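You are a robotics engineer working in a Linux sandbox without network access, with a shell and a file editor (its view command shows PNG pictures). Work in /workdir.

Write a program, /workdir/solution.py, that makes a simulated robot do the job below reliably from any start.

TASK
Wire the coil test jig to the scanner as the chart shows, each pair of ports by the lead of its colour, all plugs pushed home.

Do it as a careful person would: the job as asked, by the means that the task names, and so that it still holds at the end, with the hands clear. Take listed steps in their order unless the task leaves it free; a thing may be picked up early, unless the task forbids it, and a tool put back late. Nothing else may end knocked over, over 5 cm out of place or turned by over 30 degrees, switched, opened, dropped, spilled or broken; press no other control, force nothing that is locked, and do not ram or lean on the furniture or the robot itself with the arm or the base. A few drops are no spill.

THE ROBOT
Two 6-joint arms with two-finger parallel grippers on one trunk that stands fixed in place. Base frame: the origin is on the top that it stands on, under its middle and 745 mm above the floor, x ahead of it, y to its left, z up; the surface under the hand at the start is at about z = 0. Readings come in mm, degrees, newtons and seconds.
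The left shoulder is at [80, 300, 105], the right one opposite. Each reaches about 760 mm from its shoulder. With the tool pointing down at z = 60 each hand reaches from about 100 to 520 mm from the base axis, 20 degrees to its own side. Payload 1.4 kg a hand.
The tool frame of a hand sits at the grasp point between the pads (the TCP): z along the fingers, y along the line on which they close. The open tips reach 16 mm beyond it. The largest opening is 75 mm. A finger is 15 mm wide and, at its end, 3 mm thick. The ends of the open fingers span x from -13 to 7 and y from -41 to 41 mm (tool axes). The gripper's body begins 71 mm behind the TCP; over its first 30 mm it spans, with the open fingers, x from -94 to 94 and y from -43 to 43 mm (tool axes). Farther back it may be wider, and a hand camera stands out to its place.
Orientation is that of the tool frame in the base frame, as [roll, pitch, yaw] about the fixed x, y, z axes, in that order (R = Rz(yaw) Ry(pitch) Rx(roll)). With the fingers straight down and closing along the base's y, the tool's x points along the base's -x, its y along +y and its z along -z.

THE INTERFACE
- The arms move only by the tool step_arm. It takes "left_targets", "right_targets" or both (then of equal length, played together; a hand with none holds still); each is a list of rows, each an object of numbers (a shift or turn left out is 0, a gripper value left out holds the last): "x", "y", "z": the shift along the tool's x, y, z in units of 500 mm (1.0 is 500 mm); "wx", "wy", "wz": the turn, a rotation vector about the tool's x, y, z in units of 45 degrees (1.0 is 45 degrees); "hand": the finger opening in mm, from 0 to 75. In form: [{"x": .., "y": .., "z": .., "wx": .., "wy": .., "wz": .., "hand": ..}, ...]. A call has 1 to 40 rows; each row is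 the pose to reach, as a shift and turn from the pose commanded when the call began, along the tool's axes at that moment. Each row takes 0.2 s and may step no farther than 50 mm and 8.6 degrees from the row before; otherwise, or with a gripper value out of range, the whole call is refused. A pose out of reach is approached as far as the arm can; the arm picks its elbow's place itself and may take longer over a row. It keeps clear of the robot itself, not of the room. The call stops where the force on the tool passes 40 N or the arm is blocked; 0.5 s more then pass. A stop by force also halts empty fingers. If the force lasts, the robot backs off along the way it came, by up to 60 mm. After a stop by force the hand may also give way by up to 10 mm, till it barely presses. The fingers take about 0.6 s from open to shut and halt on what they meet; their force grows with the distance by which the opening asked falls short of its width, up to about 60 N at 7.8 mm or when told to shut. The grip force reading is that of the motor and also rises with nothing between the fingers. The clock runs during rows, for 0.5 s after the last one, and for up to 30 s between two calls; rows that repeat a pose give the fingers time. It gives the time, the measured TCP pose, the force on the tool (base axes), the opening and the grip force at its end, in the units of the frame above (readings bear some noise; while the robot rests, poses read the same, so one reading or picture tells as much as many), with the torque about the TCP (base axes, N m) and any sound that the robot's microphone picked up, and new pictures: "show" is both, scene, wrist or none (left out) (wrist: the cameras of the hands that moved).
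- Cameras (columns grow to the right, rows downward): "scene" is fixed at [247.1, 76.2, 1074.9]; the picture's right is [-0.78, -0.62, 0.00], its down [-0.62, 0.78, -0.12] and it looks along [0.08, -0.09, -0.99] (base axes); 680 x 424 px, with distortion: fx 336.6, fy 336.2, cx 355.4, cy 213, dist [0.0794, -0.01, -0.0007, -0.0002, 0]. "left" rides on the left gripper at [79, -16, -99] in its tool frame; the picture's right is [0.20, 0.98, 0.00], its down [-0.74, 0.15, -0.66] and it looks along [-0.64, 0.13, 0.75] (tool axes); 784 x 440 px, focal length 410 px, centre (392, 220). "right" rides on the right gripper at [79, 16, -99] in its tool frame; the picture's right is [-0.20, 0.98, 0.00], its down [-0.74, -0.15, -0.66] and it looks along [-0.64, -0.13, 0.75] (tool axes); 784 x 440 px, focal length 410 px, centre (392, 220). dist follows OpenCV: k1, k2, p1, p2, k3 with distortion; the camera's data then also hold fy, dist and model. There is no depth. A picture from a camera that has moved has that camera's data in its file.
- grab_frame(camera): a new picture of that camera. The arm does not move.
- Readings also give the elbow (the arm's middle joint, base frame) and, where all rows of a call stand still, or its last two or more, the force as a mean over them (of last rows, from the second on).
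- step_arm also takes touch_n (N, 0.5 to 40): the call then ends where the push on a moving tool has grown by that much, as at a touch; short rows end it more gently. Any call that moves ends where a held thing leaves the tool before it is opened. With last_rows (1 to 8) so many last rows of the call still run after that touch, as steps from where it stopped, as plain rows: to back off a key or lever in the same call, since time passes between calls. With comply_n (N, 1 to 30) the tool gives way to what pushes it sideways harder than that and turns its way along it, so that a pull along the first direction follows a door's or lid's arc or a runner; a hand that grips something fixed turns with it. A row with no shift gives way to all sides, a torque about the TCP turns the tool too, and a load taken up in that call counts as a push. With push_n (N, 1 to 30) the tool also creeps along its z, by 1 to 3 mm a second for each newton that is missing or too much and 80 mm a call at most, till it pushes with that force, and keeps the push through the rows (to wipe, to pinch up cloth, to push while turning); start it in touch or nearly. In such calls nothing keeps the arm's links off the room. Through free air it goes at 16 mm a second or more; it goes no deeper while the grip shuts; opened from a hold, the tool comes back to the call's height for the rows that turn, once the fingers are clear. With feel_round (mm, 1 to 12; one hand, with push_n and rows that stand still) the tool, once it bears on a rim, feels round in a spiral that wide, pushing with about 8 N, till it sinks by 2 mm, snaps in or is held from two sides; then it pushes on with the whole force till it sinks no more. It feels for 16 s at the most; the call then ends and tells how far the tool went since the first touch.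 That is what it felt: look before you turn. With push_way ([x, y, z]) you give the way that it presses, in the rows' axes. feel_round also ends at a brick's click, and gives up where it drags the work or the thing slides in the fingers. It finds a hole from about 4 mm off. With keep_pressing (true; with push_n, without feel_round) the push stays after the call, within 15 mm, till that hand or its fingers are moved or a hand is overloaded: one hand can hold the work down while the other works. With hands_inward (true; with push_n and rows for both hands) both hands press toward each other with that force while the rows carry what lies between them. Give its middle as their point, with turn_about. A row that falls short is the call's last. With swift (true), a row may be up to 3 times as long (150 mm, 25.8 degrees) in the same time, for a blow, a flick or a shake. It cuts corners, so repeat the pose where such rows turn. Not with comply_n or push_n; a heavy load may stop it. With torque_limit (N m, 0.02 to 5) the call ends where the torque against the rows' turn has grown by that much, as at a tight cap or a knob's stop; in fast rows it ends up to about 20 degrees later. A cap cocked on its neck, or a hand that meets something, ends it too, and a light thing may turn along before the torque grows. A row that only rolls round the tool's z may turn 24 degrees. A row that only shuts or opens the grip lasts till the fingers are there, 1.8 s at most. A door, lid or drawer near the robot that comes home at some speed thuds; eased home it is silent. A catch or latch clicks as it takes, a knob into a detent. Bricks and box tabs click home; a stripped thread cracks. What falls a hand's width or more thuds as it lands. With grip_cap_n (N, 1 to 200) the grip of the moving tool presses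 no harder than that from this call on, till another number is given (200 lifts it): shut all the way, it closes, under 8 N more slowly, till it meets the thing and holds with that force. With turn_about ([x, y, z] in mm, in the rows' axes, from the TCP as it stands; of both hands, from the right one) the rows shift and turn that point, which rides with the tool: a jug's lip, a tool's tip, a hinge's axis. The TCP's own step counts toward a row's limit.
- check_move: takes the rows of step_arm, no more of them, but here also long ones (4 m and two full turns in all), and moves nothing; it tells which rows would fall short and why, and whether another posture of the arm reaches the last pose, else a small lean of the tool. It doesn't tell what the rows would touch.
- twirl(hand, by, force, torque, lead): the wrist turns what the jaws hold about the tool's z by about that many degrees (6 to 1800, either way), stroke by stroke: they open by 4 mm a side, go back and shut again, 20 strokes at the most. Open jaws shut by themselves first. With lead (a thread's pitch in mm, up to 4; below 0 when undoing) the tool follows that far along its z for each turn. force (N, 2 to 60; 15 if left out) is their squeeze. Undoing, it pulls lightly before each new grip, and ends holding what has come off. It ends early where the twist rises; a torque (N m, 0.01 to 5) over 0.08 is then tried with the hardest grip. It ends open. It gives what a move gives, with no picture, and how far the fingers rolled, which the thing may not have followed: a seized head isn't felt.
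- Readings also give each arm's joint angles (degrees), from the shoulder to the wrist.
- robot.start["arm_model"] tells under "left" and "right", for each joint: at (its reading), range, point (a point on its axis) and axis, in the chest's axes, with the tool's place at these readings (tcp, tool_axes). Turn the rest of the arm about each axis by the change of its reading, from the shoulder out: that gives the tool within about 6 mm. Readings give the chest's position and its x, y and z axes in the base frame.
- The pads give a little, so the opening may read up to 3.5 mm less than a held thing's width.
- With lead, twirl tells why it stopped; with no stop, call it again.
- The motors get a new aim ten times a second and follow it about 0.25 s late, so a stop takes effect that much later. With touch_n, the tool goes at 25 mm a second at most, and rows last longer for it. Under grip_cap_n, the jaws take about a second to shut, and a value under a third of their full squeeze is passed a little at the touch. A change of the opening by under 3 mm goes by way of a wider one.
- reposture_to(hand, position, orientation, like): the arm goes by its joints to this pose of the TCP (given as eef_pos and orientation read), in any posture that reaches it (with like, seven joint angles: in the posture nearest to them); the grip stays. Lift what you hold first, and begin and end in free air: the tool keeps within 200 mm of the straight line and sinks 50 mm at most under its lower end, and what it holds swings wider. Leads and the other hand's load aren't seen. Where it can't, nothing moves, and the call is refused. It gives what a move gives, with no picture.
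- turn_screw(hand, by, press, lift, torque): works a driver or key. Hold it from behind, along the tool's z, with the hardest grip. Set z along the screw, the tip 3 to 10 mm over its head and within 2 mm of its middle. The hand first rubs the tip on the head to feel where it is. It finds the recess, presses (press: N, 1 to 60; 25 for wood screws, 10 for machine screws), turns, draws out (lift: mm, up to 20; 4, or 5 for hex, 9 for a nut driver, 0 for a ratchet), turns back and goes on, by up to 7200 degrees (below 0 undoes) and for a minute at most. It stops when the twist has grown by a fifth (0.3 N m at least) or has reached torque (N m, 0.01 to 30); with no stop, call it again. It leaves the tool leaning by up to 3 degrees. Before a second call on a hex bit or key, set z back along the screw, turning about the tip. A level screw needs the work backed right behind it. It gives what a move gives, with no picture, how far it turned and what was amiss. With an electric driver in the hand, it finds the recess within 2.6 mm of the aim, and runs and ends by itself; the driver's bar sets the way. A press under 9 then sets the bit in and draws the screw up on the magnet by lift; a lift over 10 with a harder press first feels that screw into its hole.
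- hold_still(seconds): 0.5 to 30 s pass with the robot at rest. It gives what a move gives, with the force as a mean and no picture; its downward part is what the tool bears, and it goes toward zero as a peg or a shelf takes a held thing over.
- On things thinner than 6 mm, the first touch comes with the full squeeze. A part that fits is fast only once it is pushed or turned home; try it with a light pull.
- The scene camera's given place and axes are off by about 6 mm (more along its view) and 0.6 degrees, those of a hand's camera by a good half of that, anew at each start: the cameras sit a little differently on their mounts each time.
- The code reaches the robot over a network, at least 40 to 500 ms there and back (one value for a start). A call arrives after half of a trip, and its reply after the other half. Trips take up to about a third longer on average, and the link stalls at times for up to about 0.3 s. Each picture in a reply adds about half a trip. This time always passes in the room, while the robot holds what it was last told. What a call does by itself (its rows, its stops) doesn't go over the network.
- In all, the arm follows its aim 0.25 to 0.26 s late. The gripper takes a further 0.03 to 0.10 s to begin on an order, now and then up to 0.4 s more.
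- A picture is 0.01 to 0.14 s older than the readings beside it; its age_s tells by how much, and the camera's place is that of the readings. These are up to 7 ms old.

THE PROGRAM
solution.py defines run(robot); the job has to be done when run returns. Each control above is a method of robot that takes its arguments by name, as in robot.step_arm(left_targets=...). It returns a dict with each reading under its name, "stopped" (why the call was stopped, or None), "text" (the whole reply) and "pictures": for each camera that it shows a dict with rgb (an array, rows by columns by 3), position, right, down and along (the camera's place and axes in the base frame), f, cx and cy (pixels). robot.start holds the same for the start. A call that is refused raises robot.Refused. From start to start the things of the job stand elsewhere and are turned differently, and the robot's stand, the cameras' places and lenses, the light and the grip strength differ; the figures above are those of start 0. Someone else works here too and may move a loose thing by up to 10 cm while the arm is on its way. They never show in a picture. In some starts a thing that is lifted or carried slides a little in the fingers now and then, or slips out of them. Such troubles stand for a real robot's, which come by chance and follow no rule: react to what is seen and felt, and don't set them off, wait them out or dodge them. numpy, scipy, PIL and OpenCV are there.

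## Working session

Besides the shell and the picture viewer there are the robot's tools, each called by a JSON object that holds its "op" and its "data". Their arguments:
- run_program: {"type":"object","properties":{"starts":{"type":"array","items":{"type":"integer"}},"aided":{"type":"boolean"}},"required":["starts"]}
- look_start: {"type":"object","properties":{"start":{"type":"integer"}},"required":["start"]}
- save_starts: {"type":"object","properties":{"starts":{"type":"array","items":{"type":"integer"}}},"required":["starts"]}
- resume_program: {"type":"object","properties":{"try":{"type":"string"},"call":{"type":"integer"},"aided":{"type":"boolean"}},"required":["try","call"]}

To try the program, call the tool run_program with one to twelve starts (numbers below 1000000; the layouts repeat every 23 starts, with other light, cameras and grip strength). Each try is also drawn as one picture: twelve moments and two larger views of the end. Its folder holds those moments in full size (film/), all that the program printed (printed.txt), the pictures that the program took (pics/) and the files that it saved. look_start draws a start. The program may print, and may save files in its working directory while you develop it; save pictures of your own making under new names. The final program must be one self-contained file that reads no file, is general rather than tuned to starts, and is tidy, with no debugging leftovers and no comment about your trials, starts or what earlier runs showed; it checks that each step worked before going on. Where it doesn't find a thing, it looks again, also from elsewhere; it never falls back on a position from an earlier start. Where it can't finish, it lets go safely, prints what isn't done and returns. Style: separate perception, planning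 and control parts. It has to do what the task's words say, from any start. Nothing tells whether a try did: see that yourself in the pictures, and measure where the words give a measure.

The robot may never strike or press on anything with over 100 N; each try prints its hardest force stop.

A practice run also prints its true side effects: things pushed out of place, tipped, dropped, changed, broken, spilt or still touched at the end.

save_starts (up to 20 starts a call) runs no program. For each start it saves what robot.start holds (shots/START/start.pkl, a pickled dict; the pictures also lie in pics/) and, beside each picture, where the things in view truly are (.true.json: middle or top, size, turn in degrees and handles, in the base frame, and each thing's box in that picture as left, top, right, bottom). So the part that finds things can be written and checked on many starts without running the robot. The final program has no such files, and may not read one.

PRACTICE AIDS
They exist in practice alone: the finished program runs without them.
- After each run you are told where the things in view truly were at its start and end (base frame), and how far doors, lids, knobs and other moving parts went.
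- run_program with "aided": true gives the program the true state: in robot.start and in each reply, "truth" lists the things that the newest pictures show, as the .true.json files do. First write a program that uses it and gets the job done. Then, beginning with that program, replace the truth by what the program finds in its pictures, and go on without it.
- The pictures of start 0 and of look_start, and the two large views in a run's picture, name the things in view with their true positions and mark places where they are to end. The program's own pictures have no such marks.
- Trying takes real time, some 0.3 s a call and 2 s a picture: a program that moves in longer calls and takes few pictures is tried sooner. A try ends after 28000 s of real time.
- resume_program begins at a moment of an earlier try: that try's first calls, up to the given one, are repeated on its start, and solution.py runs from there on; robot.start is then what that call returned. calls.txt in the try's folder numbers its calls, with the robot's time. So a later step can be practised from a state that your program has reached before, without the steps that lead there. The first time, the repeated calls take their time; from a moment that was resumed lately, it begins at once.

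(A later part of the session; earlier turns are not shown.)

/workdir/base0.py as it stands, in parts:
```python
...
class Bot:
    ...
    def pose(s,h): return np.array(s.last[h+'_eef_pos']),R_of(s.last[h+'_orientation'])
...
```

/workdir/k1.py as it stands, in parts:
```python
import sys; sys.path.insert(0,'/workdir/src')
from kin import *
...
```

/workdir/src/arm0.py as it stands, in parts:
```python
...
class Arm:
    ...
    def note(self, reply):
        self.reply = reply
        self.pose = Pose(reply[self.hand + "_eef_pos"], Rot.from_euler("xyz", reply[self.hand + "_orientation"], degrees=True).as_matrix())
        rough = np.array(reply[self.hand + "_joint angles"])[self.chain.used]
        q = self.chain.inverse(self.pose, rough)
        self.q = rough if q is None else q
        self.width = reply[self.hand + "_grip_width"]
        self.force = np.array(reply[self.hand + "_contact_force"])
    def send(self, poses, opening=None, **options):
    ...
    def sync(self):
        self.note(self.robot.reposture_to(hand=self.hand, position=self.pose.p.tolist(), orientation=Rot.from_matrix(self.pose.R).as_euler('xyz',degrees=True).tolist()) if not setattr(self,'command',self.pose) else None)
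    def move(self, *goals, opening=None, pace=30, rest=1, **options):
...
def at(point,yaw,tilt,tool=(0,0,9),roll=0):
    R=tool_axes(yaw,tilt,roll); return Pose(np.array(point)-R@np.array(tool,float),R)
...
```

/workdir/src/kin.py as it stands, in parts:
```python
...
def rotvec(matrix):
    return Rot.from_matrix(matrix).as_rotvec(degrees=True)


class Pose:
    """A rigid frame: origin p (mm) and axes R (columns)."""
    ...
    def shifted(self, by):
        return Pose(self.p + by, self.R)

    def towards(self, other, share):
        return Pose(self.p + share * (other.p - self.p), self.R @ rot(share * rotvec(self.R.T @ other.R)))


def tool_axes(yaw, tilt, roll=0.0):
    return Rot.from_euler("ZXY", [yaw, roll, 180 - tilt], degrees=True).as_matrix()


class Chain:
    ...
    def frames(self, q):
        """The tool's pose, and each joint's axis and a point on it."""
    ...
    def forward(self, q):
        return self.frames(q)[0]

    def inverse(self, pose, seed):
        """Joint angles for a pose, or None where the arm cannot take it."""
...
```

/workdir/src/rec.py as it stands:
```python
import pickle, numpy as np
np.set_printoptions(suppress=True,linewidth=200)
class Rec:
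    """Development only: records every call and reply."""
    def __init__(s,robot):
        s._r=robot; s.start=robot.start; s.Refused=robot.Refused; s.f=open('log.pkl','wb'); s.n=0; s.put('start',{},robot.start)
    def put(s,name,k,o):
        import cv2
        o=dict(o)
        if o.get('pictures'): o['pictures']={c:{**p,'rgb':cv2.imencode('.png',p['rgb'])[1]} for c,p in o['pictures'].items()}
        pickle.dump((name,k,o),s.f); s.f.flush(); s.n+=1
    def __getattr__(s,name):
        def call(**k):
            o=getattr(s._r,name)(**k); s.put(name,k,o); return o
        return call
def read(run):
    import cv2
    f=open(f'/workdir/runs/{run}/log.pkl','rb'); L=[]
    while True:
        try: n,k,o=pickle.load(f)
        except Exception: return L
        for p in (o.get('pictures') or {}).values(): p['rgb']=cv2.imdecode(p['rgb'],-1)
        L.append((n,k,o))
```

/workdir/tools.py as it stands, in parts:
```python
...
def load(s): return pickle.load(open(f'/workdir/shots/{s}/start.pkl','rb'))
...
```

```bash
cd /workdir; cat runs/011_start4/printed.txt | cut -c1-220
```

```text
left 2.6 goal [374.  150.  106.7] err [-3.  -0.9 -1. ] [-0.1  0.8 -0.6] dq [ 0.03 -0.1  -0.04  0.67 -0.8  -0.16] F [ 2.5 -2.4  1.2] w 20.4 None
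step 2.00 3.8 q [ 1.65  1.1  -0.72  1.01  1.06  1.44] lead [ 0.35  0.9  -1.28  0.99  0.94  0.56] tau/K [ 0.37 -0.41 -1.22] p [367.4 142.1 102.7] cmd-p [ 1.97 -1.1   1.52]
     hold 7.8 q [ 1.86  1.29 -1.14  1.67  1.42  1.6 ] lead [ 0.14  0.71 -0.86  0.33  0.58  0.4 ] tau/K [ 0.29 -0.28 -0.86] p [366.8 142.1 103.2] cmd-p [ 2.57 -1.1   1.02]
step 2.15 8.9 q [ 1.88  1.3  -1.17  1.7   1.43  1.62] lead [ 0.27  0.85 -0.98  0.45  0.72  0.53] tau/K [ 0.34 -0.14 -0.7 ] p [366.8 142.  103.3] cmd-p [ 2.44 -1.61  0.81]
     hold 12.8 q [ 1.9   1.27 -1.16  1.59  1.4   1.59] lead [ 0.25  0.88 -0.99  0.56  0.75  0.56] tau/K [ 0.32 -0.28 -0.81] p [367.  141.6 103.6] cmd-p [ 2.24 -1.21  0.51]
step 2.30 14.1 q [ 1.84  1.3  -1.28  1.65  1.36  1.53] lead [ 0.46  1.   -1.02  0.65  0.94  0.77] tau/K [ 0.2  -0.26 -0.67] p [367.4 141.7 104. ] cmd-p [ 1.71 -1.92  0.  ]
     hold 18.0 q [ 1.89  1.34 -1.36  1.71  1.39  1.58] lead [ 0.41  0.96 -0.94  0.59  0.91  0.72] tau/K [ 0.26 -0.19 -0.61] p [367.4 141.4 104.2] cmd-p [ 1.71 -1.62 -0.2 ]
step 2.45 19.2 q [ 2.07  1.39 -1.22  1.6   1.56  1.6 ] lead [ 0.38  1.06 -1.23  0.85  0.89  0.85] tau/K [ 0.44 -0.19 -0.75] p [366.9 141.  103.3] cmd-p [ 2.08 -1.82  0.6 ]
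     hold 23.3 q [ 2.12  1.51 -1.4   1.73  1.68  1.66] lead [ 0.33  0.94 -1.05  0.72  0.77  0.79] tau/K [ 0.29 -0.29 -0.87] p [367.2 140.8 103.6] cmd-p [ 1.78 -1.62  0.3 ]
step 2.60 24.4 q [ 2.18  1.55 -1.37  1.68  1.71  1.71] lead [ 0.42  1.05 -1.23  0.92  0.89  0.89] tau/K [ 0.36 -0.19 -0.63] p [367.1 140.5 103.3] cmd-p [ 1.74 -1.93  0.49]
     hold 28.5 q [ 2.24  1.68 -1.51  1.72  1.75  1.77] lead [ 0.36  0.92 -1.09  0.88  0.85  0.83] tau/K [ 0.31 -0.23 -0.78] p [367.4 139.9 103.4] cmd-p [ 1.44 -1.33  0.39]
step 2.75 29.6 q [ 2.44  1.7  -1.51  1.71  1.77  1.92] lead [ 0.31  1.05 -1.24  1.04  0.98  0.83] tau/K [ 0.3  -0.17 -0.66] p [366.9 138.8 103.3] cmd-p [ 1.81 -0.85  0.38]
     hold 33.6 q [ 2.54  1.72 -1.56  1.72  1.93  2.07] lead [ 0.21  1.03 -1.19  1.03  0.82  0.68] tau/K [ 0.33 -0.24 -0.78] p [367.  138.4 103.6] cmd-p [ 1.71 -0.45  0.08]
step 2.90 34.8 q [ 2.56  1.73 -1.58  1.72  1.94  2.08] lead [ 0.34  1.17 -1.32  1.18  0.96  0.82] tau/K [ 0.34 -0.17 -0.75] p [367.  138.3 103.6] cmd-p [ 1.57 -0.96 -0.02]
     hold 38.8 q [ 2.58  1.78 -1.71  1.78  1.9   2.01] lead [ 0.32  1.12 -1.19  1.12  1.    0.89] tau/K [ 0.26 -0.21 -0.72] p [367.2 137.9 104. ] cmd-p [ 1.37 -0.56 -0.42]
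step 3.05 39.9 q [ 2.86  2.28 -1.68  2.14  2.39  2.47] lead [ 0.19  0.77 -1.37  0.91  0.66  0.58] tau/K [ 0.42 -0.43 -1.25] p [365.8 138.2 100.7] cmd-p [ 2.63 -1.47  2.77]
     hold 43.9 q [ 2.86  2.38 -1.9   2.29  2.44  2.57] lead [ 0.19  0.67 -1.15  0.76  0.61  0.48] tau/K [ 0.36 -0.4  -1.06] p [366.2 138.  101.2] cmd-p [ 2.23 -1.27  2.27]
step 3.20 45.2 q [ 2.9   2.36 -1.9   2.34  2.47  2.6 ] lead [ 0.3   0.84 -1.3   0.86  0.73  0.6 ] tau/K [ 0.35 -0.42 -1.01] p [366.  137.9 101.3] cmd-p [ 2.29 -1.78  2.07]
     hold 49.1 q [ 2.93  2.32 -1.9   2.24  2.44  2.57] lead [ 0.27  0.88 -1.3   0.96  0.76  0.63] tau/K [ 0.34 -0.34 -0.98] p [366.2 137.5 101.7] cmd-p [ 2.09 -1.38  1.67]
step 3.35 50.3 q [ 2.99  2.31 -1.98  2.38  2.53  2.72] lead [ 0.36  1.04 -1.37  0.97  0.82  0.63] tau/K [ 0.29 -0.56 -0.99] p [366.  137.4 102. ] cmd-p [ 2.15 -1.89  1.26]
     hold 54.2 q [ 3.06  2.38 -2.14  2.49  2.57  2.78] lead [ 0.29  0.97 -1.21  0.86  0.78  0.57] tau/K [ 0.34 -0.36 -0.97] p [366.1 136.9 102.4] cmd-p [ 2.05 -1.39  0.86]
step 3.50 55.5 q [ 3.12  2.38 -2.07  2.36  2.65  2.81] lead [ 0.38  1.12 -1.43  1.14  0.85  0.69] tau/K [ 0.24 -0.29 -1.  ] p [366.2 136.6 102.3] cmd-p [ 1.81 -1.7   0.86]
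     hold 59.4 q [ 3.1   2.39 -2.15  2.36  2.55  2.77] lead [ 0.4   1.11 -1.35  1.14  0.95  0.73] tau/K [ 0.27 -0.29 -0.81] p [366.4 136.3 102.6] cmd-p [ 1.61 -1.4   0.56]
step 3.65 60.6 q [ 3.36  2.43 -2.24  2.41  2.74  2.97] lead [ 0.29  1.22 -1.41  1.24  0.91  0.68] tau/K [ 0.29 -0.32 -0.8 ] p [366.1 135.1 103. ] cmd-p [ 1.77 -0.81  0.05]
     hold 64.5 q [ 3.34  2.45 -2.32  2.41  2.64  2.93] lead [ 0.31  1.2  -1.33  1.24  1.01  0.72] tau/K [ 0.33 -0.27 -0.85] p [366.3 134.8 103.3] cmd-p [ 1.57 -0.51 -0.25]
step 3.80 65.7 q [ 3.47  2.87 -2.34  2.64  2.89  3.03] lead [ 0.33  0.93 -1.46  1.16  0.91  0.77] tau/K [ 0.43 -0.41 -1.06] p [365.6 135.1 100.8] cmd-p [ 2.12 -1.43  2.15]
     hold 69.6 q [ 3.5   2.92 -2.43  2.71  2.94  2.99] lead [ 0.3   0.88 -1.37  1.09  0.86  0.81] tau/K [ 0.35 -0.33 -0.98] p [365.7 135.  101. ] cmd-p [ 2.02 -1.33  1.95]
step 3.95 70.8 q [ 3.52  2.94 -2.43  2.7   2.95  3.01] lead [ 0.43  1.01 -1.52  1.25  1.    0.94] tau/K [ 0.28 -0.26 -0.93] p [365.7 134.9 100.9] cmd-p [ 1.88 -1.84  1.94]
     hold 74.8 q [ 3.56  2.99 -2.57  2.71  3.02  3.01] lead [ 0.39  0.96 -1.38  1.24  0.93  0.94] tau/K [ 0.37 -0.34 -0.98] p [366.2 134.5 101.5] cmd-p [ 1.38 -1.44  1.34]
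zero 76.4 q [ 3.54  2.96 -2.56  2.67  2.92  2.97] lead [ 0.41  0.99 -1.39  1.28  1.03  0.98] tau/K [ 0.35 -0.32 -0.9 ] p [366.2 134.3 101.6] cmd-p [ 1.38 -1.24  1.24]
zero 78.0 q [ 3.55  2.98 -2.63  2.71  2.92  2.98] lead [ 0.4   0.97 -1.32  1.24  1.03  0.97] tau/K [ 0.37 -0.27 -0.84] p [366.3 134.2 101.8] cmd-p [ 1.28 -1.14  1.04]
zero 79.5 q [ 3.55  3.01 -2.68  2.74  2.93  2.98] lead [ 0.4   0.94 -1.27  1.21  1.02  0.97] tau/K [ 0.31 -0.33 -0.9 ] p [366.4 134.1 101.9] cmd-p [ 1.18 -1.04  0.94]
zero 81.1 q [ 3.54  3.06 -2.72  2.73  2.92  2.97] lead [ 0.41  0.89 -1.23  1.22  1.03  0.98] tau/K [ 0.32 -0.24 -0.88] p [366.6 134.  101.9] cmd-p [ 0.98 -0.94  0.94]
zero 82.7 q [ 3.56  3.06 -2.77  2.78  2.93  2.99] lead [ 0.39  0.89 -1.18  1.17  1.02  0.96] tau/K [ 0.25 -0.29 -0.79] p [366.6 133.9 102.1] cmd-p [ 0.98 -0.84  0.74]
zero 84.3 q [ 3.59  3.03 -2.72  2.68  3.    2.99] lead [ 0.36  0.92 -1.23  1.27  0.95  0.96] tau/K [ 0.3  -0.26 -0.82] p [366.7 133.8 102.2] cmd-p [ 0.88 -0.74  0.64]
tiny 85.9 q [ 3.6   3.06 -2.77  2.7   3.    2.99] lead [ 0.35  0.9  -1.19  1.24  0.95  0.95] tau/K [ 0.25 -0.25 -0.73] p [366.8 133.7 102.3] cmd-p [ 0.83 -0.64  0.54]
tiny 87.4 q [ 3.61  3.07 -2.8   2.73  3.01  3.  ] lead [ 0.32  0.9  -1.16  1.21  0.94  0.94] tau/K [ 0.28 -0.24 -0.79] p [366.8 133.6 102.4] cmd-p [ 0.88 -0.54  0.44]
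tiny 89.0 q [ 3.61  3.03 -2.81  2.78  3.01  3.  ] lead [ 0.32  0.95 -1.16  1.16  0.93  0.93] tau/K [ 0.3  -0.27 -0.78] p [366.7 133.7 102.6] cmd-p [ 1.03 -0.64  0.24]
tiny 90.6 q [ 3.63  3.04 -2.85  2.81  3.01  3.01] lead [ 0.3   0.95 -1.13  1.13  0.92  0.91] tau/K [ 0.21 -0.2  -0.71] p [366.7 133.6 102.7] cmd-p [ 1.08 -0.54  0.14]
tiny 92.1 q [ 3.63  3.06 -2.89  2.83  3.02  3.02] lead [ 0.29  0.93 -1.09  1.1   0.92  0.9 ] tau/K [ 0.21 -0.23 -0.73] p [366.8 133.5 102.8] cmd-p [ 1.03 -0.44  0.04]
tiny 93.7 q [ 3.65  3.07 -2.93  2.86  3.03  3.03] lead [ 0.27  0.93 -1.07  1.07  0.91  0.88] tau/K [ 0.24 -0.21 -0.68] p [366.8 133.4 102.9] cmd-p [ 1.08 -0.34 -0.06]
step6 2.00 95.9 q [ 2.6   2.97 -2.73  2.73  2.98  2.83] lead [-0.6  -0.97  0.73 -0.73 -0.98 -0.83] tau/K [-0.29  0.2   0.79] p [369.4 139.3 102.5] cmd-p [-0.03  1.7   1.72]
step6 1.85 98.1 q [ 2.17  2.66 -2.45  2.67  2.41  2.62] lead [-0.32 -0.81  0.6  -0.82 -0.56 -0.77] tau/K [-0.34  0.24  0.89] p [369.  140.9 102.3] cmd-p [0.5  0.71 2.03]
step6 1.70 100.3 q [ 2.15  2.62 -2.39  2.64  2.39  2.6 ] lead [-0.45 -0.92  0.69 -0.94 -0.69 -0.9 ] tau/K [-0.38  0.21  0.81] p [368.9 141.1 102.2] cmd-p [0.73 1.12 2.24]
step6 1.55 102.4 q [ 2.1   2.53 -2.38  2.7   2.36  2.55] lead [-0.55 -0.98  0.83 -1.15 -0.81 -1.  ] tau/K [-0.29  0.25  0.86] p [368.8 141.5 102.5] cmd-p [0.96 1.33 2.05]
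step6 1.40 104.6 q [ 1.74  2.32 -2.05  2.19  1.93  1.74] lead [-0.34 -0.92  0.65 -0.79 -0.53 -0.34] tau/K [-0.34  0.23  0.94] p [369.6 142.7 102.3] cmd-p [0.28 0.74 2.36]
step6 1.25 106.8 q [ 1.75  2.41 -2.15  2.36  1.98  1.81] lead [-0.5  -1.16  0.9  -1.11 -0.73 -0.56] tau/K [-0.33  0.2   0.94] p [369.5 142.8 102.2] cmd-p [0.51 1.25 2.57]
step6 1.10 109.0 q [ 1.57  2.21 -2.07  2.27  1.83  1.59] lead [-0.47 -1.11  0.97 -1.17 -0.73 -0.49] tau/K [-0.33  0.27  0.94] p [369.8 143.6 102.9] cmd-p [0.33 1.05 1.98]
step6 0.95 111.1 q [ 1.42  2.11 -2.04  2.29  1.75  1.46] lead [-0.47 -1.16  1.09 -1.34 -0.8  -0.51] tau/K [-0.37  0.24  0.88] p [369.9 144.4 103.2] cmd-p [0.35 0.86 1.79]
step6 0.80 113.2 q [ 1.06  1.57 -1.38  1.7   1.33  1.32] lead [-0.26 -0.77  0.58 -0.9  -0.53 -0.52] tau/K [-0.2   0.25  0.75] p [369.7 145.8 103. ] cmd-p [0.68 0.07 2.1 ]
step6 0.65 115.5 q [ 1.03  1.56 -1.37  1.59  1.35  1.26] lead [-0.38 -0.91  0.72 -0.94 -0.7  -0.61] tau/K [-0.23  0.21  0.79] p [370.1 145.9 103.2] cmd-p [0.39 0.57 2.01]
step6 0.50 117.6 q [ 0.9   1.48 -1.24  1.46  1.22  1.05] lead [-0.4  -0.98  0.74 -0.96 -0.72 -0.55] tau/K [-0.35  0.27  0.83] p [370.2 146.5 103. ] cmd-p [0.41 0.58 2.32]
step6 0.35 119.7 q [ 0.81  1.56 -1.36  1.62  1.22  1.03] lead [-0.46 -1.21  1.01 -1.27 -0.87 -0.68] tau/K [-0.33  0.1   0.64] p [370.4 147.  103. ] cmd-p [0.33 0.69 2.44]
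step6 0.20 121.8 q [ 0.68  1.46 -1.22  1.53  1.14  0.91] lead [-0.48 -1.26  1.02 -1.33 -0.94 -0.71] tau/K [-0.32  0.15  0.68] p [370.4 147.8 102.8] cmd-p [0.45 0.49 2.75]
step6 0.05 124.0 q [ 0.56  1.06 -0.81  0.88  1.05  0.75] lead [-0.51 -1.01  0.76 -0.83 -1.   -0.7 ] tau/K [-0.33  0.24  0.88] p [371.1 148.  103.7] cmd-p [-0.14  0.9   1.96]
```

```bash
cd /workdir; cat > solution.py <<'E'
import sys; sys.path.insert(0,'/workdir/src')
from arm0 import *
from rec import Rec
def run(robot):
    np.set_printoptions(precision=2)
    robot=Rec(robot)
    a=Arm(robot,'left')
    a.move(at((380,150,100),0,42),opening=20)
    def rep(tag,r):
        print(tag,'q',a.q-q0,'p',a.pose.p-p0,'w',rotvec(a.pose.R@R0.T).round(1),r['left_mean force'])
    q0=a.q.copy();p0=a.pose.p;R0=a.pose.R
    r=a.send([a.command.shifted([0,-10,0])]*10); c=a.command
    for d in np.r_[0.25:6:0.25]:
        r=a.send([c.shifted([0,-d,0])]*5); rep('y %.2f'%d,r)
    r=a.send([a.command.shifted([0,0,-15])]*10); c=a.command
    for d in np.r_[0.25:6:0.25]:
        r=a.send([c.shifted([0,0,-d])]*5); rep('z %.2f'%d,r)
E
```

```text
(no output)
```

{"op": "run_program", "data": {"starts": [4], "aided": true}}

```text
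start 4: the program ran to its end; ended at 99 s after 49 calls; force stops 0; side effects: none; picture: runs/012_start4/film.png
truly, at the start (base frame, mm): coil scanner middle [497.0, -60.0, 58.0], turned -90.0 degrees; red lead middle [376.0, -35.0, 5.0]; red plug middle [310.0, 89.0, 6.0], turned 38.0 degrees; red plug middle [335.0, 102.0, 6.0], turned 29.0 degrees; yellow lead middle [290.0, -196.0, 2.0]; yellow plug middle [357.0, -68.0, 6.0], turned 137.0 degrees; yellow plug middle [380.0, -84.0, 6.0], turned 144.0 degrees; blue lead middle [233.0, 267.0, 4.0]; blue plug middle [164.0, 137.0, 6.0], turned -31.0 degrees; blue plug middle [143.0, 159.0, 6.0], turned -33.0 degrees; green lead middle [404.0, 279.0, 2.0]; green plug middle [412.0, 136.0, 6.0], turned -174.0 degrees; green plug middle [384.0, 137.0, 6.0], turned -6.0 degrees; orange lead middle [247.0, 318.0, 3.0]; orange plug middle [271.0, 175.0, 6.0], turned 178.0 degrees; orange plug middle [242.0, 177.0, 6.0], turned 4.0 degrees
truly, at the end (base frame, mm): coil scanner middle [497.0, -60.0, 58.0], turned -90.0 degrees; red lead middle [376.0, -35.0, 5.0]; red plug middle [310.0, 89.0, 6.0], turned 38.0 degrees; red plug middle [335.0, 102.0, 6.0], turned 29.0 degrees; yellow lead middle [290.0, -196.0, 2.0]; yellow plug middle [357.0, -68.0, 6.0], turned 137.0 degrees; yellow plug middle [380.0, -84.0, 6.0], turned 144.0 degrees; blue lead middle [233.0, 267.0, 4.0]; blue plug middle [164.0, 137.0, 6.0], turned -31.0 degrees; blue plug middle [143.0, 159.0, 6.0], turned -33.0 degrees; green lead middle [404.0, 279.0, 2.0]; green plug middle [412.0, 136.0, 6.0], turned -174.0 degrees; orange lead middle [247.0, 318.0, 3.0]; orange plug middle [271.0, 175.0, 6.0], turned 178.0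 degrees; orange plug middle [242.0, 177.0, 6.0], turned 4.0 degrees; purple lead middle [344.0, 321.0, 2.0]
   3. ] w [-0.4 -1.3  0.5] [-1.3, 2.05, -0.19]
z 0.25 q [ 2.61  1.4   0.93 -3.39  2.13  2.41] p [  2.1 -15.1  -5.9] w [-0.8 -1.8  0.5] [0.36, 0.21, 1.73]
z 0.50 q [ 2.63  1.39  0.98 -3.43  2.14  2.42] p [  2.  -15.1  -6.1] w [-0.8 -1.8  0.5] [0.07, 0.3, 1.64]
z 0.75 q [ 2.63  1.44  0.99 -3.61  2.15  2.45] p [  2.5 -15.4  -6.1] w [-0.9 -1.9  0.5] [0.14, 0.4, 1.93]
z 1.00 q [ 2.62  1.39  1.03 -3.58  2.18  2.38] p [  2.3 -15.1  -6.1] w [-0.8 -1.9  0.5] [0.09, 0.4, 1.9]
z 1.25 q [ 2.59  1.43  1.02 -3.52  2.11  2.39] p [  2.2 -15.   -6.4] w [-0.8 -1.8  0.5] [-0.04, 0.13, 1.75]
z 1.50 q [ 2.6   1.48  1.21 -3.86  2.17  2.36] p [  2.5 -15.1  -7.2] w [-0.8 -1.9  0.5] [-0.18, 0.48, 1.81]
z 1.75 q [ 2.62  1.54  1.15 -3.75  2.13  2.42] p [  2.3 -15.3  -7.4] w [-0.8 -1.8  0.5] [0.45, 0.32, 1.9]
z 2.00 q [ 2.64  1.51  1.27 -3.94  2.19  2.4 ] p [  2.4 -15.3  -7.6] w [-0.8 -1.9  0.5] [0.48, 0.27, 1.97]
z 2.25 q [ 2.67  1.51  1.25 -3.9   2.21  2.42] p [  2.3 -15.4  -7.5] w [-0.8 -1.9  0.5] [0.24, 0.1, 1.72]
z 2.50 q [ 2.67  1.49  1.32 -3.95  2.21  2.42] p [  2.2 -15.3  -7.7] w [-0.8 -1.9  0.5] [0.32, 0.1, 1.71]
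z 2.75 q [ 2.68  1.51  1.34 -3.99  2.22  2.43] p [  2.2 -15.4  -7.9] w [-0.8 -1.9  0.5] [0.43, 0.12, 1.77]
z 3.00 q [ 2.72  1.54  1.32 -3.98  2.24  2.46] p [  2.2 -15.6  -7.9] w [-0.8 -1.9  0.5] [0.28, 0.13, 1.69]
z 3.25 q [ 2.72  1.55  1.35 -4.03  2.24  2.46] p [  2.2 -15.6  -8.1] w [-0.8 -1.9  0.5] [0.07, 0.18, 1.93]
z 3.50 q [ 2.72  1.56  1.39 -4.08  2.24  2.46] p [  2.2 -15.6  -8.3] w [-0.8 -1.9  0.5] [0.26, 0.17, 1.73]
z 3.75 q [ 2.69  1.59  1.58 -4.32  2.2   2.51] p [  2.2 -15.6  -9.2] w [-0.9 -1.9  0.5] [0.45, 0.1, 2.12]
z 4.00 q [ 2.71  1.6   1.64 -4.36  2.23  2.46] p [  2.1 -15.5  -9.5] w [-0.8 -1.9  0.5] [0.01, 0.23, 1.99]
z 4.25 q [ 2.71  1.59  1.74 -4.46  2.23  2.45] p [  2.  -15.4  -9.9] w [-0.8 -1.9  0.5] [0.26, 0.3, 1.94]
z 4.50 q [ 2.72  1.58  1.79 -4.5   2.24  2.46] p [  1.9 -15.4 -10.1] w [-0.8 -1.9  0.5] [0.47, 0.33, 1.74]
z 4.75 q [ 2.72  1.6   1.85 -4.57  2.24  2.46] p [  1.9 -15.4 -10.4] w [-0.8 -1.9  0.5] [0.11, 0.17, 2.06]
z 5.00 q [ 2.76  1.57  1.85 -4.53  2.26  2.5 ] p [  1.7 -15.5 -10.3] w [-0.8 -1.9  0.5] [0.46, 0.05, 1.8]
z 5.25 q [ 2.76  1.59  1.9  -4.6   2.26  2.5 ] p [  1.7 -15.5 -10.6] w [-0.8 -1.9  0.5] [0.28, -0.13, 1.98]
z 5.50 q [ 2.76  1.62  2.01 -4.75  2.26  2.5 ] p [  1.7 -15.5 -11.2] w [-0.8 -1.9  0.5] [0.3, 0.14, 1.63]
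z 5.75 q [ 2.76  1.65  2.08 -4.84  2.26  2.5 ] p [  1.7 -15.5 -11.6] w [-0.8 -1.9  0.5] [0.61, 0.23, 1.91]
```

```bash
cd /workdir; cat runs/012_start4/printed.txt | cut -c1-220
```

```text
left 2.6 goal [374.  150.  106.7] err [-3.9 -0.7 -1.3] [-0.1  0.7 -0.6] dq [ 0.13 -0.34  0.28  0.52 -0.71 -0.11] F [ 2.3 -1.9  1.1] w 20.4 None
y 0.25 q [ 1.71  0.12 -0.1  -0.27  1.6   1.63] p [-1.5 -7.1  1.4] w [-0.2 -0.9  0.5] [-0.6, 1.42, -0.45]
y 0.50 q [ 1.71  0.15 -0.15 -0.24  1.6   1.63] p [-1.4 -7.2  1.5] w [-0.2 -0.9  0.5] [-0.8, 1.62, -0.58]
y 0.75 q [ 1.81  0.11 -0.11 -0.32  1.68  1.75] p [-1.5 -7.7  1.7] w [-0.2 -1.   0.5] [-0.99, 2.16, -0.83]
y 1.00 q [ 1.82  0.13 -0.16 -0.3   1.68  1.76] p [-1.4 -7.8  1.8] w [-0.2 -1.   0.5] [-1.13, 1.76, -0.65]
y 1.25 q [ 1.84  0.17 -0.24 -0.25  1.7   1.78] p [-1.3 -8.   2. ] w [-0.2 -1.   0.5] [-1.13, 2.07, -0.49]
y 1.50 q [ 1.86  0.18 -0.27 -0.22  1.71  1.79] p [-1.3 -8.1  2.1] w [-0.2 -1.   0.5] [-0.99, 1.85, -0.35]
y 1.75 q [ 1.97  0.2  -0.19 -0.37  1.82  1.85] p [-1.3 -8.6  1.9] w [-0.2 -1.1  0.5] [-0.87, 1.69, -0.23]
y 2.00 q [ 2.05  0.25 -0.27 -0.34  1.84  1.99] p [-1.3 -9.2  2. ] w [-0.3 -1.1  0.5] [-1.08, 2.14, -0.27]
y 2.25 q [ 2.04  0.26 -0.3  -0.33  1.83  1.98] p [-1.2 -9.2  2.1] w [-0.3 -1.1  0.5] [-1.04, 1.52, -0.39]
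y 2.50 q [ 2.04  0.3  -0.33 -0.33  1.84  1.98] p [-1.1 -9.3  2.1] w [-0.3 -1.1  0.5] [-0.78, 1.68, -0.36]
y 2.75 q [ 2.16  0.25 -0.31 -0.41  1.86  2.02] p [ -1.2 -10.    2.4] w [-0.4 -1.2  0.5] [-0.74, 2.18, -0.43]
y 3.00 q [ 2.16  0.28 -0.33 -0.42  1.86  2.02] p [ -1.1 -10.1   2.4] w [-0.4 -1.2  0.5] [-0.93, 1.77, -0.61]
y 3.25 q [ 2.18  0.3  -0.35 -0.41  1.87  2.04] p [ -1.1 -10.2   2.4] w [-0.4 -1.2  0.5] [-1.32, 1.8, -0.19]
y 3.50 q [ 2.18  0.33 -0.39 -0.39  1.88  2.04] p [ -1.  -10.3   2.5] w [-0.4 -1.2  0.5] [-1.21, 1.78, -0.28]
y 3.75 q [ 2.22  0.35 -0.42 -0.38  1.9   2.07] p [ -1.  -10.5   2.5] w [-0.4 -1.2  0.5] [-1.25, 2.0, -0.2]
y 4.00 q [ 2.21  0.32 -0.39 -0.38  1.89  2.07] p [ -1.1 -10.4   2.5] w [-0.4 -1.2  0.5] [-1.44, 1.86, -0.21]
y 4.25 q [ 2.23  0.34 -0.41 -0.38  1.9   2.08] p [ -1.1 -10.5   2.5] w [-0.4 -1.2  0.5] [-1.28, 1.68, -0.17]
y 4.50 q [ 2.32  0.31 -0.4  -0.43  1.98  2.19] p [ -1.1 -11.    2.8] w [-0.4 -1.3  0.5] [-1.37, 2.0, -0.34]
y 4.75 q [ 2.34  0.35 -0.46 -0.41  1.99  2.21] p [ -1.  -11.2   2.9] w [-0.4 -1.3  0.5] [-1.46, 1.79, -0.14]
y 5.00 q [ 2.36  0.36 -0.48 -0.4   2.    2.22] p [ -1.  -11.3   2.9] w [-0.4 -1.3  0.5] [-1.78, 1.85, -0.06]
y 5.25 q [ 2.38  0.4  -0.54 -0.38  2.01  2.24] p [ -0.9 -11.5   3. ] w [-0.4 -1.3  0.5] [-1.53, 2.05, -0.32]
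y 5.50 q [ 2.55  0.46 -0.6  -0.32  2.12  2.39] p [ -1.2 -12.3   3. ] w [-0.4 -1.3  0.5] [-1.21, 2.14, -0.49]
y 5.75 q [ 2.57  0.48 -0.61 -0.31  2.13  2.4 ] p [ -1.2 -12.4   3. ] w [-0.4 -1.3  0.5] [-1.3, 2.05, -0.19]
z 0.25 q [ 2.61  1.4   0.93 -3.39  2.13  2.41] p [  2.1 -15.1  -5.9] w [-0.8 -1.8  0.5] [0.36, 0.21, 1.73]
z 0.50 q [ 2.63  1.39  0.98 -3.43  2.14  2.42] p [  2.  -15.1  -6.1] w [-0.8 -1.8  0.5] [0.07, 0.3, 1.64]
z 0.75 q [ 2.63  1.44  0.99 -3.61  2.15  2.45] p [  2.5 -15.4  -6.1] w [-0.9 -1.9  0.5] [0.14, 0.4, 1.93]
z 1.00 q [ 2.62  1.39  1.03 -3.58  2.18  2.38] p [  2.3 -15.1  -6.1] w [-0.8 -1.9  0.5] [0.09, 0.4, 1.9]
z 1.25 q [ 2.59  1.43  1.02 -3.52  2.11  2.39] p [  2.2 -15.   -6.4] w [-0.8 -1.8  0.5] [-0.04, 0.13, 1.75]
z 1.50 q [ 2.6   1.48  1.21 -3.86  2.17  2.36] p [  2.5 -15.1  -7.2] w [-0.8 -1.9  0.5] [-0.18, 0.48, 1.81]
z 1.75 q [ 2.62  1.54  1.15 -3.75  2.13  2.42] p [  2.3 -15.3  -7.4] w [-0.8 -1.8  0.5] [0.45, 0.32, 1.9]
z 2.00 q [ 2.64  1.51  1.27 -3.94  2.19  2.4 ] p [  2.4 -15.3  -7.6] w [-0.8 -1.9  0.5] [0.48, 0.27, 1.97]
z 2.25 q [ 2.67  1.51  1.25 -3.9   2.21  2.42] p [  2.3 -15.4  -7.5] w [-0.8 -1.9  0.5] [0.24, 0.1, 1.72]
z 2.50 q [ 2.67  1.49  1.32 -3.95  2.21  2.42] p [  2.2 -15.3  -7.7] w [-0.8 -1.9  0.5] [0.32, 0.1, 1.71]
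z 2.75 q [ 2.68  1.51  1.34 -3.99  2.22  2.43] p [  2.2 -15.4  -7.9] w [-0.8 -1.9  0.5] [0.43, 0.12, 1.77]
z 3.00 q [ 2.72  1.54  1.32 -3.98  2.24  2.46] p [  2.2 -15.6  -7.9] w [-0.8 -1.9  0.5] [0.28, 0.13, 1.69]
z 3.25 q [ 2.72  1.55  1.35 -4.03  2.24  2.46] p [  2.2 -15.6  -8.1] w [-0.8 -1.9  0.5] [0.07, 0.18, 1.93]
z 3.50 q [ 2.72  1.56  1.39 -4.08  2.24  2.46] p [  2.2 -15.6  -8.3] w [-0.8 -1.9  0.5] [0.26, 0.17, 1.73]
z 3.75 q [ 2.69  1.59  1.58 -4.32  2.2   2.51] p [  2.2 -15.6  -9.2] w [-0.9 -1.9  0.5] [0.45, 0.1, 2.12]
z 4.00 q [ 2.71  1.6   1.64 -4.36  2.23  2.46] p [  2.1 -15.5  -9.5] w [-0.8 -1.9  0.5] [0.01, 0.23, 1.99]
z 4.25 q [ 2.71  1.59  1.74 -4.46  2.23  2.45] p [  2.  -15.4  -9.9] w [-0.8 -1.9  0.5] [0.26, 0.3, 1.94]
z 4.50 q [ 2.72  1.58  1.79 -4.5   2.24  2.46] p [  1.9 -15.4 -10.1] w [-0.8 -1.9  0.5] [0.47, 0.33, 1.74]
z 4.75 q [ 2.72  1.6   1.85 -4.57  2.24  2.46] p [  1.9 -15.4 -10.4] w [-0.8 -1.9  0.5] [0.11, 0.17, 2.06]
z 5.00 q [ 2.76  1.57  1.85 -4.53  2.26  2.5 ] p [  1.7 -15.5 -10.3] w [-0.8 -1.9  0.5] [0.46, 0.05, 1.8]
z 5.25 q [ 2.76  1.59  1.9  -4.6   2.26  2.5 ] p [  1.7 -15.5 -10.6] w [-0.8 -1.9  0.5] [0.28, -0.13, 1.98]
z 5.50 q [ 2.76  1.62  2.01 -4.75  2.26  2.5 ] p [  1.7 -15.5 -11.2] w [-0.8 -1.9  0.5] [0.3, 0.14, 1.63]
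z 5.75 q [ 2.76  1.65  2.08 -4.84  2.26  2.5 ] p [  1.7 -15.5 -11.6] w [-0.8 -1.9  0.5] [0.61, 0.23, 1.91]
```

```bash
cd /workdir; cat > src/arm1.py <<'E'
from arm0 import *
KP=np.radians([80,80,80,10,10,10])
def tipjac(a,tip,q=None):
    t,ax,pt=a.chain.frames(a.q if q is None else q)
    return np.vstack([np.radians(np.cross(ax,t(tip)-pt)).T,ax.T])
def give(a,tip,F): return np.degrees(tipjac(a,tip)[:3].T@np.array(F,float))/1000/KP
def aimq(a): return a.chain.inverse(a.command,a.q)
def sendq(a,qs,n=2,**k):
    poses=[]; last=a.command
    for q in qs:
        g=a.chain.forward(q); m=int(np.ceil(max(np.linalg.norm(g.p-last.p)/45,np.linalg.norm(rotvec(last.R.T@g.R))/8,1e-3)))
        poses+=[last.towards(g,(i+1)/m) for i in range(m)]; last=g
    return a.send(poses+[last]*n,**k)
def settle(a,tip,target,R,tol=0.5,tries=10,log=True,**k):
    """tip point to target; x loose"""
    extra=np.zeros(6); r=None; lastsign=np.zeros(6)
    for it in range(tries):
        e=target-a.pose(tip); w=rotvec(R@a.pose.R.T)
        if log: print('     settle',it,e.round(2),w.round(1))
        if np.hypot(e[1],e[2])<tol and abs(e[0])<1.2 and np.abs(w).max()<1.5: break
        J=tipjac(a,tip)
        W=np.array([0.4,1,1,.6,.6,.6])
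        A=J*W[:,None]; b=np.r_[e,w]*W
        dq=np.linalg.solve(A.T@A+0.3*np.eye(6),A.T@b)
        act=np.abs(dq)*np.linalg.norm(A,axis=0)>0.25
        dq[:]=0; dq[act]=np.linalg.solve(A[:,act].T@A[:,act]+0.1*np.eye(act.sum()),A[:,act].T@b)
        s=np.sign(dq); old=aimq(a); lead=old-a.q
        loaded=(s==lastsign)&(s!=0)
        new=np.where(loaded,old+dq,a.q+dq+s*a.play*0.8)
        new=np.where(act,new,a.q+0.3*np.clip(lead,-a.play,a.play))
        lastsign=s
        r=sendq(a,[new],n=2,**k)
    return r
E
cat > solution.py <<'E'
import sys; sys.path.insert(0,'/workdir/src')
from arm1 import *
from rec import Rec
import pickle
def tp(r): return max((t for t in r['truth'] if t['name']=='green plug'),key=lambda t:t['centre'][2])
def info(a,r,tag=''):
    print(tag,r['clock'],'tip',a.pose(TIP).round(1),'w',rotvec(a.pose.R@R0.T).round(1),'F',r['left_contact_force'],r['left_grip_width'],r['stopped'],[l for l in r['text'].split('\n') if not l.startswith(('left_','right_','chest','clock','left joints'))], *([tp(r)['centre'],tp(r)['foot_top_z'],[t['centre'] for t in r['truth'] if 'scanner' in t['name']]] if r.get('pictures') else []))
def run(robot):
    global TIP,R0
    np.set_printoptions(precision=2)
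    robot.start['arm_model']=pickle.load(open('/workdir/shots/4/start.pkl','rb'))['arm_model']
    robot=Rec(robot)
    a=Arm(robot,'left'); a.sync(); a.note(robot.hold_still(seconds=1))
    R0=tool_axes(0,42)
    C=R0.T@np.array([10.,0,-13.8])
    ds=[]
    for k in range(8):
        r=a.move(Pose(np.array([398,39,54])+np.random.RandomState(k).uniform(-2,2,3),R0),show='wrist')
        ds.append(np.array(tp(r)['centre'])-a.pose(C))
    d=np.mean(ds,0); print('offset',d,np.std(ds,0))
    TIP=C+R0.T@(d+[28,0,0]); 
    port=np.array([445,44,40.])
    for off in ([0,0],):
        settle(a,TIP,port+[-2,*off],R0)
        q1=a.q.copy(); p1=a.pose
        for dx,F in ((2,0),(4,0),(6,0),(8,1),(10,2),(12,3),(14,4),(16,5),(18,6),(19,8),(19,10),(19,12)):
            q=a.chain.inverse(p1.shifted([dx,0,0]),q1)
            r=sendq(a,[q+np.sign(q-q1)*a.play*.9+give(a,TIP,[F,0,0])],show='wrist'); info(a,r,(dx,F))
E
```

```text
(no output)
```

{"op": "resume_program", "data": {"try": "009_start4", "call": 10, "aided": true}}

```text
start 4: the program ran to its end; ended at 68 s after 25 calls; force stops 0; side effects: green lead b is still touched; picture: runs/013_start4/film.png
truly, at the start (base frame, mm): coil scanner middle [497.0, -60.0, 58.0], turned -90.0 degrees; red lead middle [376.0, -35.0, 5.0]; red plug middle [310.0, 89.0, 6.0], turned 38.0 degrees; red plug middle [335.0, 102.0, 6.0], turned 29.0 degrees; yellow lead middle [290.0, -196.0, 2.0]; yellow plug middle [357.0, -68.0, 6.0], turned 137.0 degrees; yellow plug middle [380.0, -84.0, 6.0], turned 144.0 degrees; blue lead middle [233.0, 267.0, 4.0]; blue plug middle [164.0, 137.0, 6.0], turned -31.0 degrees; blue plug middle [143.0, 159.0, 6.0], turned -33.0 degrees; green lead middle [404.0, 279.0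, 2.0]; green plug middle [412.0, 136.0, 6.0], turned -174.0 degrees; green plug middle [384.0, 137.0, 6.0], turned -6.0 degrees; orange lead middle [247.0, 318.0, 3.0]; orange plug middle [271.0, 175.0, 6.0], turned 178.0 degrees; orange plug middle [242.0, 177.0, 6.0], turned 4.0 degrees
truly, at the end (base frame, mm): coil scanner middle [498.0, -60.0, 58.0], turned -90.0 degrees; red lead middle [376.0, -35.0, 5.0]; red plug middle [310.0, 89.0, 6.0], turned 38.0 degrees; yellow lead middle [290.0, -196.0, 2.0]; yellow plug middle [357.0, -68.0, 6.0], turned 137.0 degrees; yellow plug middle [380.0, -84.0, 6.0], turned 144.0 degrees; blue lead middle [233.0, 266.0, 4.0]; blue plug middle [164.0, 137.0, 6.0], turned -31.0 degrees; blue plug middle [143.0, 159.0, 6.0], turned -33.0 degrees; green lead middle [333.0, 149.0, 14.0]; green plug middle [449.0, 102.0, 6.0], turned -148.0 degrees; green plug middle [435.0, 42.0, 42.0], turned 82.0 degrees; orange lead middle [247.0, 315.0, 3.0]; orange plug middle [237.0, 170.0, 6.0], turned 4.0 degrees; purple lead middle [342.0, 322.0, 2.0]; black lead middle [223.0, -304.0, 3.0]
4 -0.3] dq [ 0.19  0.02  0.43 -0.04 -0.19  0.03] F [-1.6  3.7 -0.9] w 10.8 None
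left 37.7 goal [396.9  40.5  52.8] err [-2.1  1.9 -4.4] [ 0.5  0.6 -0. ] dq [-0.02  0.25  0.44  0.08 -0.1   0.04] F [ 2.9 -3.5 -0.5] w 10.8 None
left 39.4 goal [399.6  38.3  55.3] err [-0.2  1.5 -0.8] [0.1 0.  0.1] dq [-0.11 -0.13  0.36 -0.21  0.02 -0.07] F [-2.6  4.1 -0.6] w 10.8 None
left 41.0 goal [396.3  40.1  53.8] err [-3.2  0.9 -6.1] [ 0.5  0.7 -0.1] dq [ 0.17  0.39  0.58 -0.08 -0.12  0.17] F [ 3.  -2.5  0.1] w 10.8 None
offset [ 1.39  6.13 -0.1 ] [0.71 0.92 0.52]
     settle 0 [10.67 -3.18  6.63] [-0.5 -0.7  0.1]
     settle 1 [ 0.54 -1.52 -0.64] [ 0.3  0.4 -0.2]
     settle 2 [1.95 0.89 1.08] [0.1 0.2 0.1]
     settle 3 [-0.34 -0.22  0.12] [ 0.3  0.3 -0.2]
(2, 0) 47.5 tip [447.1  43.3  40.9] w [-0.6 -0.4  0.2] F [-4.3, 3.1, -0.4] 10.8 None [] [418.0, 42.0, 41.0] [34.0, 48.0] [[497.0, -60.0, 58.0]]
(4, 0) 49.2 tip [448.2  43.7  41.3] w [-0.4 -0.4  0.1] F [-4.9, 3.7, 0.5] 10.8 None [] [419.0, 42.0, 41.0] [35.0, 48.0] [[498.0, -60.0, 58.0]]
(6, 0) 51.0 tip [450.6  43.8  42.1] w [-0.4 -0.5  0.1] F [-4.4, 3.3, 0.2] 10.8 None [] [421.0, 42.0, 42.0] [35.0, 49.0] [[498.0, -60.0, 58.0]]
(8, 1) 52.8 tip [451.9  44.   42. ] w [-0.3 -0.6  0. ] F [-5.2, 4.8, 1.0] 10.8 None [] [422.0, 42.0, 42.0] [35.0, 49.0] [[498.0, -60.0, 58.0]]
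(10, 2) 54.6 tip [452.5  44.5  42.2] w [-0.1 -0.6 -0.1] F [-5.7, 2.2, 0.8] 10.8 None [] [423.0, 42.0, 42.0] [35.0, 49.0] [[498.0, -60.0, 58.0]]
(12, 3) 56.4 tip [457.6  44.6  42.6] w [-0.3 -0.8  0.3] F [-6.4, 3.7, -0.5] 10.8 None [] [428.0, 42.0, 42.0] [35.0, 49.0] [[498.0, -60.0, 58.0]]
(14, 4) 58.3 tip [459.2  45.1  42.6] w [-0.4 -0.9  0.5] F [-7.8, 3.0, 0.2] 10.8 None [] [429.0, 42.0, 42.0] [35.0, 49.0] [[498.0, -60.0, 58.0]]
(16, 5) 60.1 tip [460.1  44.9  42.8] w [-0.2 -0.9  0.1] F [-9.9, 4.1, 0.2] 10.8 None [] [429.0, 42.0, 42.0] [35.0, 49.0] [[498.0, -60.0, 58.0]]
(18, 6) 62.0 tip [461.3  45.2  42.7] w [-0.1 -0.7  0.2] F [-10.8, 4.2, -0.4] 10.8 None [] [430.0, 42.0, 42.0] [35.0, 49.0] [[498.0, -60.0, 58.0]]
(19, 8) 63.9 tip [462.3  45.7  43.3] w [ 0.  -0.8  0.3] F [-14.0, 3.8, 0.8] 10.8 None [] [431.0, 42.0, 42.0] [35.0, 49.0] [[498.0, -60.0, 58.0]]
(19, 10) 65.7 tip [463.1  45.8  43.3] w [ 0.  -0.8  0.3] F [-14.2, 3.5, 1.2] 10.8 None [] [431.0, 42.0, 42.0] [35.0, 49.0] [[498.0, -60.0, 58.0]]
(19, 12) 67.4 tip [467.3  46.   43.9] w [-0.4 -1.4  0.6] F [-16.4, 3.1, 0.1] 10.8 None ['heard: snap'] [435.0, 42.0, 42.0] [35.0, 49.0] [[498.0, -60.0, 58.0]]
```

```bash
cd /workdir; cat runs/013_start4/printed.txt | cut -c1-220 | head -30
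```

```text
left 29.6 goal [398.2  39.9  54.4] err [ 0.1  1.3 -1.1] [ 0.1  0.3 -0.2] dq [-0.23  0.05  0.08  0.04 -0.3  -0.31] F [-3.1  3.2 -0.4] w 10.8 None
left 31.3 goal [397.7  39.9  52. ] err [-2.4  0.6 -1.8] [ 0.3  0.4 -0.2] dq [ 0.13 -0.02  0.26  0.23 -0.11 -0.06] F [ 0.5 -0.3  1.9] w 10.8 None
left 32.8 goal [397.7  37.1  54.2] err [-3.  -0.4 -1.3] [ 0.1  0.2 -0.3] dq [ 0.33 -0.17  0.42  0.03  0.    0.08] F [-3.1  4.2 -1.3] w 10.8 None
left 34.5 goal [398.2  39.8  53.2] err [-0.4  2.1 -1.7] [0.2 0.3 0.1] dq [-0.19  0.02  0.22  0.1  -0.09 -0.05] F [ 2.2 -2.8  0.4] w 10.8 None
left 36.0 goal [399.9  39.2  55.9] err [-2.7 -0.1 -2.7] [ 0.2  0.4 -0.3] dq [ 0.19  0.02  0.43 -0.04 -0.19  0.03] F [-1.6  3.7 -0.9] w 10.8 None
left 37.7 goal [396.9  40.5  52.8] err [-2.1  1.9 -4.4] [ 0.5  0.6 -0. ] dq [-0.02  0.25  0.44  0.08 -0.1   0.04] F [ 2.9 -3.5 -0.5] w 10.8 None
left 39.4 goal [399.6  38.3  55.3] err [-0.2  1.5 -0.8] [0.1 0.  0.1] dq [-0.11 -0.13  0.36 -0.21  0.02 -0.07] F [-2.6  4.1 -0.6] w 10.8 None
left 41.0 goal [396.3  40.1  53.8] err [-3.2  0.9 -6.1] [ 0.5  0.7 -0.1] dq [ 0.17  0.39  0.58 -0.08 -0.12  0.17] F [ 3.  -2.5  0.1] w 10.8 None
offset [ 1.39  6.13 -0.1 ] [0.71 0.92 0.52]
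     settle 0 [10.67 -3.18  6.63] [-0.5 -0.7  0.1]
     settle 1 [ 0.54 -1.52 -0.64] [ 0.3  0.4 -0.2]
     settle 2 [1.95 0.89 1.08] [0.1 0.2 0.1]
     settle 3 [-0.34 -0.22  0.12] [ 0.3  0.3 -0.2]
(2, 0) 47.5 tip [447.1  43.3  40.9] w [-0.6 -0.4  0.2] F [-4.3, 3.1, -0.4] 10.8 None [] [418.0, 42.0, 41.0] [34.0, 48.0] [[497.0, -60.0, 58.0]]
(4, 0) 49.2 tip [448.2  43.7  41.3] w [-0.4 -0.4  0.1] F [-4.9, 3.7, 0.5] 10.8 None [] [419.0, 42.0, 41.0] [35.0, 48.0] [[498.0, -60.0, 58.0]]
(6, 0) 51.0 tip [450.6  43.8  42.1] w [-0.4 -0.5  0.1] F [-4.4, 3.3, 0.2] 10.8 None [] [421.0, 42.0, 42.0] [35.0, 49.0] [[498.0, -60.0, 58.0]]
(8, 1) 52.8 tip [451.9  44.   42. ] w [-0.3 -0.6  0. ] F [-5.2, 4.8, 1.0] 10.8 None [] [422.0, 42.0, 42.0] [35.0, 49.0] [[498.0, -60.0, 58.0]]
(10, 2) 54.6 tip [452.5  44.5  42.2] w [-0.1 -0.6 -0.1] F [-5.7, 2.2, 0.8] 10.8 None [] [423.0, 42.0, 42.0] [35.0, 49.0] [[498.0, -60.0, 58.0]]
(12, 3) 56.4 tip [457.6  44.6  42.6] w [-0.3 -0.8  0.3] F [-6.4, 3.7, -0.5] 10.8 None [] [428.0, 42.0, 42.0] [35.0, 49.0] [[498.0, -60.0, 58.0]]
(14, 4) 58.3 tip [459.2  45.1  42.6] w [-0.4 -0.9  0.5] F [-7.8, 3.0, 0.2] 10.8 None [] [429.0, 42.0, 42.0] [35.0, 49.0] [[498.0, -60.0, 58.0]]
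(16, 5) 60.1 tip [460.1  44.9  42.8] w [-0.2 -0.9  0.1] F [-9.9, 4.1, 0.2] 10.8 None [] [429.0, 42.0, 42.0] [35.0, 49.0] [[498.0, -60.0, 58.0]]
(18, 6) 62.0 tip [461.3  45.2  42.7] w [-0.1 -0.7  0.2] F [-10.8, 4.2, -0.4] 10.8 None [] [430.0, 42.0, 42.0] [35.0, 49.0] [[498.0, -60.0, 58.0]]
(19, 8) 63.9 tip [462.3  45.7  43.3] w [ 0.  -0.8  0.3] F [-14.0, 3.8, 0.8] 10.8 None [] [431.0, 42.0, 42.0] [35.0, 49.0] [[498.0, -60.0, 58.0]]
(19, 10) 65.7 tip [463.1  45.8  43.3] w [ 0.  -0.8  0.3] F [-14.2, 3.5, 1.2] 10.8 None [] [431.0, 42.0, 42.0] [35.0, 49.0] [[498.0, -60.0, 58.0]]
(19, 12) 67.4 tip [467.3  46.   43.9] w [-0.4 -1.4  0.6] F [-16.4, 3.1, 0.1] 10.8 None ['heard: snap'] [435.0, 42.0, 42.0] [35.0, 49.0] [[498.0, -60.0, 58.0]]
```

```bash
cd /workdir; cat runs/013_start4/calls.txt | sed -n 18,26p; cat > solution.py <<'E'
import sys; sys.path.insert(0,'/workdir/src')
from arm1 import *
from rec import Rec
import pickle
def tp(r): return max((t for t in r['truth'] if t['name']=='green plug'),key=lambda t:t['centre'][2])
def info(a,r,tag=''):
    print(tag,r['clock'],'tip',(a.pose(TIP)-port).round(1),'w',rotvec(a.pose.R@R0.T).round(1),'F',r['left_contact_force'],r['left_grip_width'],r['stopped'],[l for l in r['text'].split('\n') if not l.startswith(('left_','right_','chest','clock','left joints'))], *([tp(r)['centre'],tp(r)['foot_top_z'],[t['centre'] for t in r['truth'] if 'scanner' in t['name']]] if r.get('pictures') else []))
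port=np.array([447,43.9,42.])
def run(robot):
    global TIP,R0
    np.set_printoptions(precision=2)
    robot.start['arm_model']=pickle.load(open('/workdir/shots/4/start.pkl','rb'))['arm_model']
    robot=Rec(robot)
    a=Arm(robot,'left'); a.sync(); a.note(robot.hold_still(seconds=1))
    R0=tool_axes(0,42)
    C=R0.T@np.array([10.,0,-13.8])
    TIP=C+R0.T@(np.array([ 1.39,6.13,-0.1 ])+[28,0,0]); 
    for off in ([2,0],[-2,0],[0,2],[0,-2],[3,0],[-3,0],[0,3],[0,-3],[0,4],[0,-4],[4,0],[-4,0]):
        a.move(Pose(port+[-9,*off]-R0@TIP,R0))
        r=settle(a,TIP,port+[-2.5,*off],R0,log=False); info(a,a.reply,('OFF',off))
        q1=a.q.copy(); p1=a.pose
        for dx,F in ((2,0),(4,0),(6,1),(8,2.5)):
            q=a.chain.inverse(p1.shifted([dx,0,0]),q1)
            r=sendq(a,[q+np.sign(q-q1)*a.play*.9+give(a,TIP,[F,0,0])],**({'show':'wrist'} if F>2 else {})); info(a,r,(dx,F))
        a.move(a.pose.shifted([-12,0,0]))
E
```

```text
18 37.7 s step_arm
19 39.4 s step_arm
20 41.0 s step_arm
21 42.7 s step_arm
22 44.3 s step_arm
23 45.9 s step_arm
24 47.5 s step_arm
25 49.2 s step_arm
26 51.0 s step_arm
```

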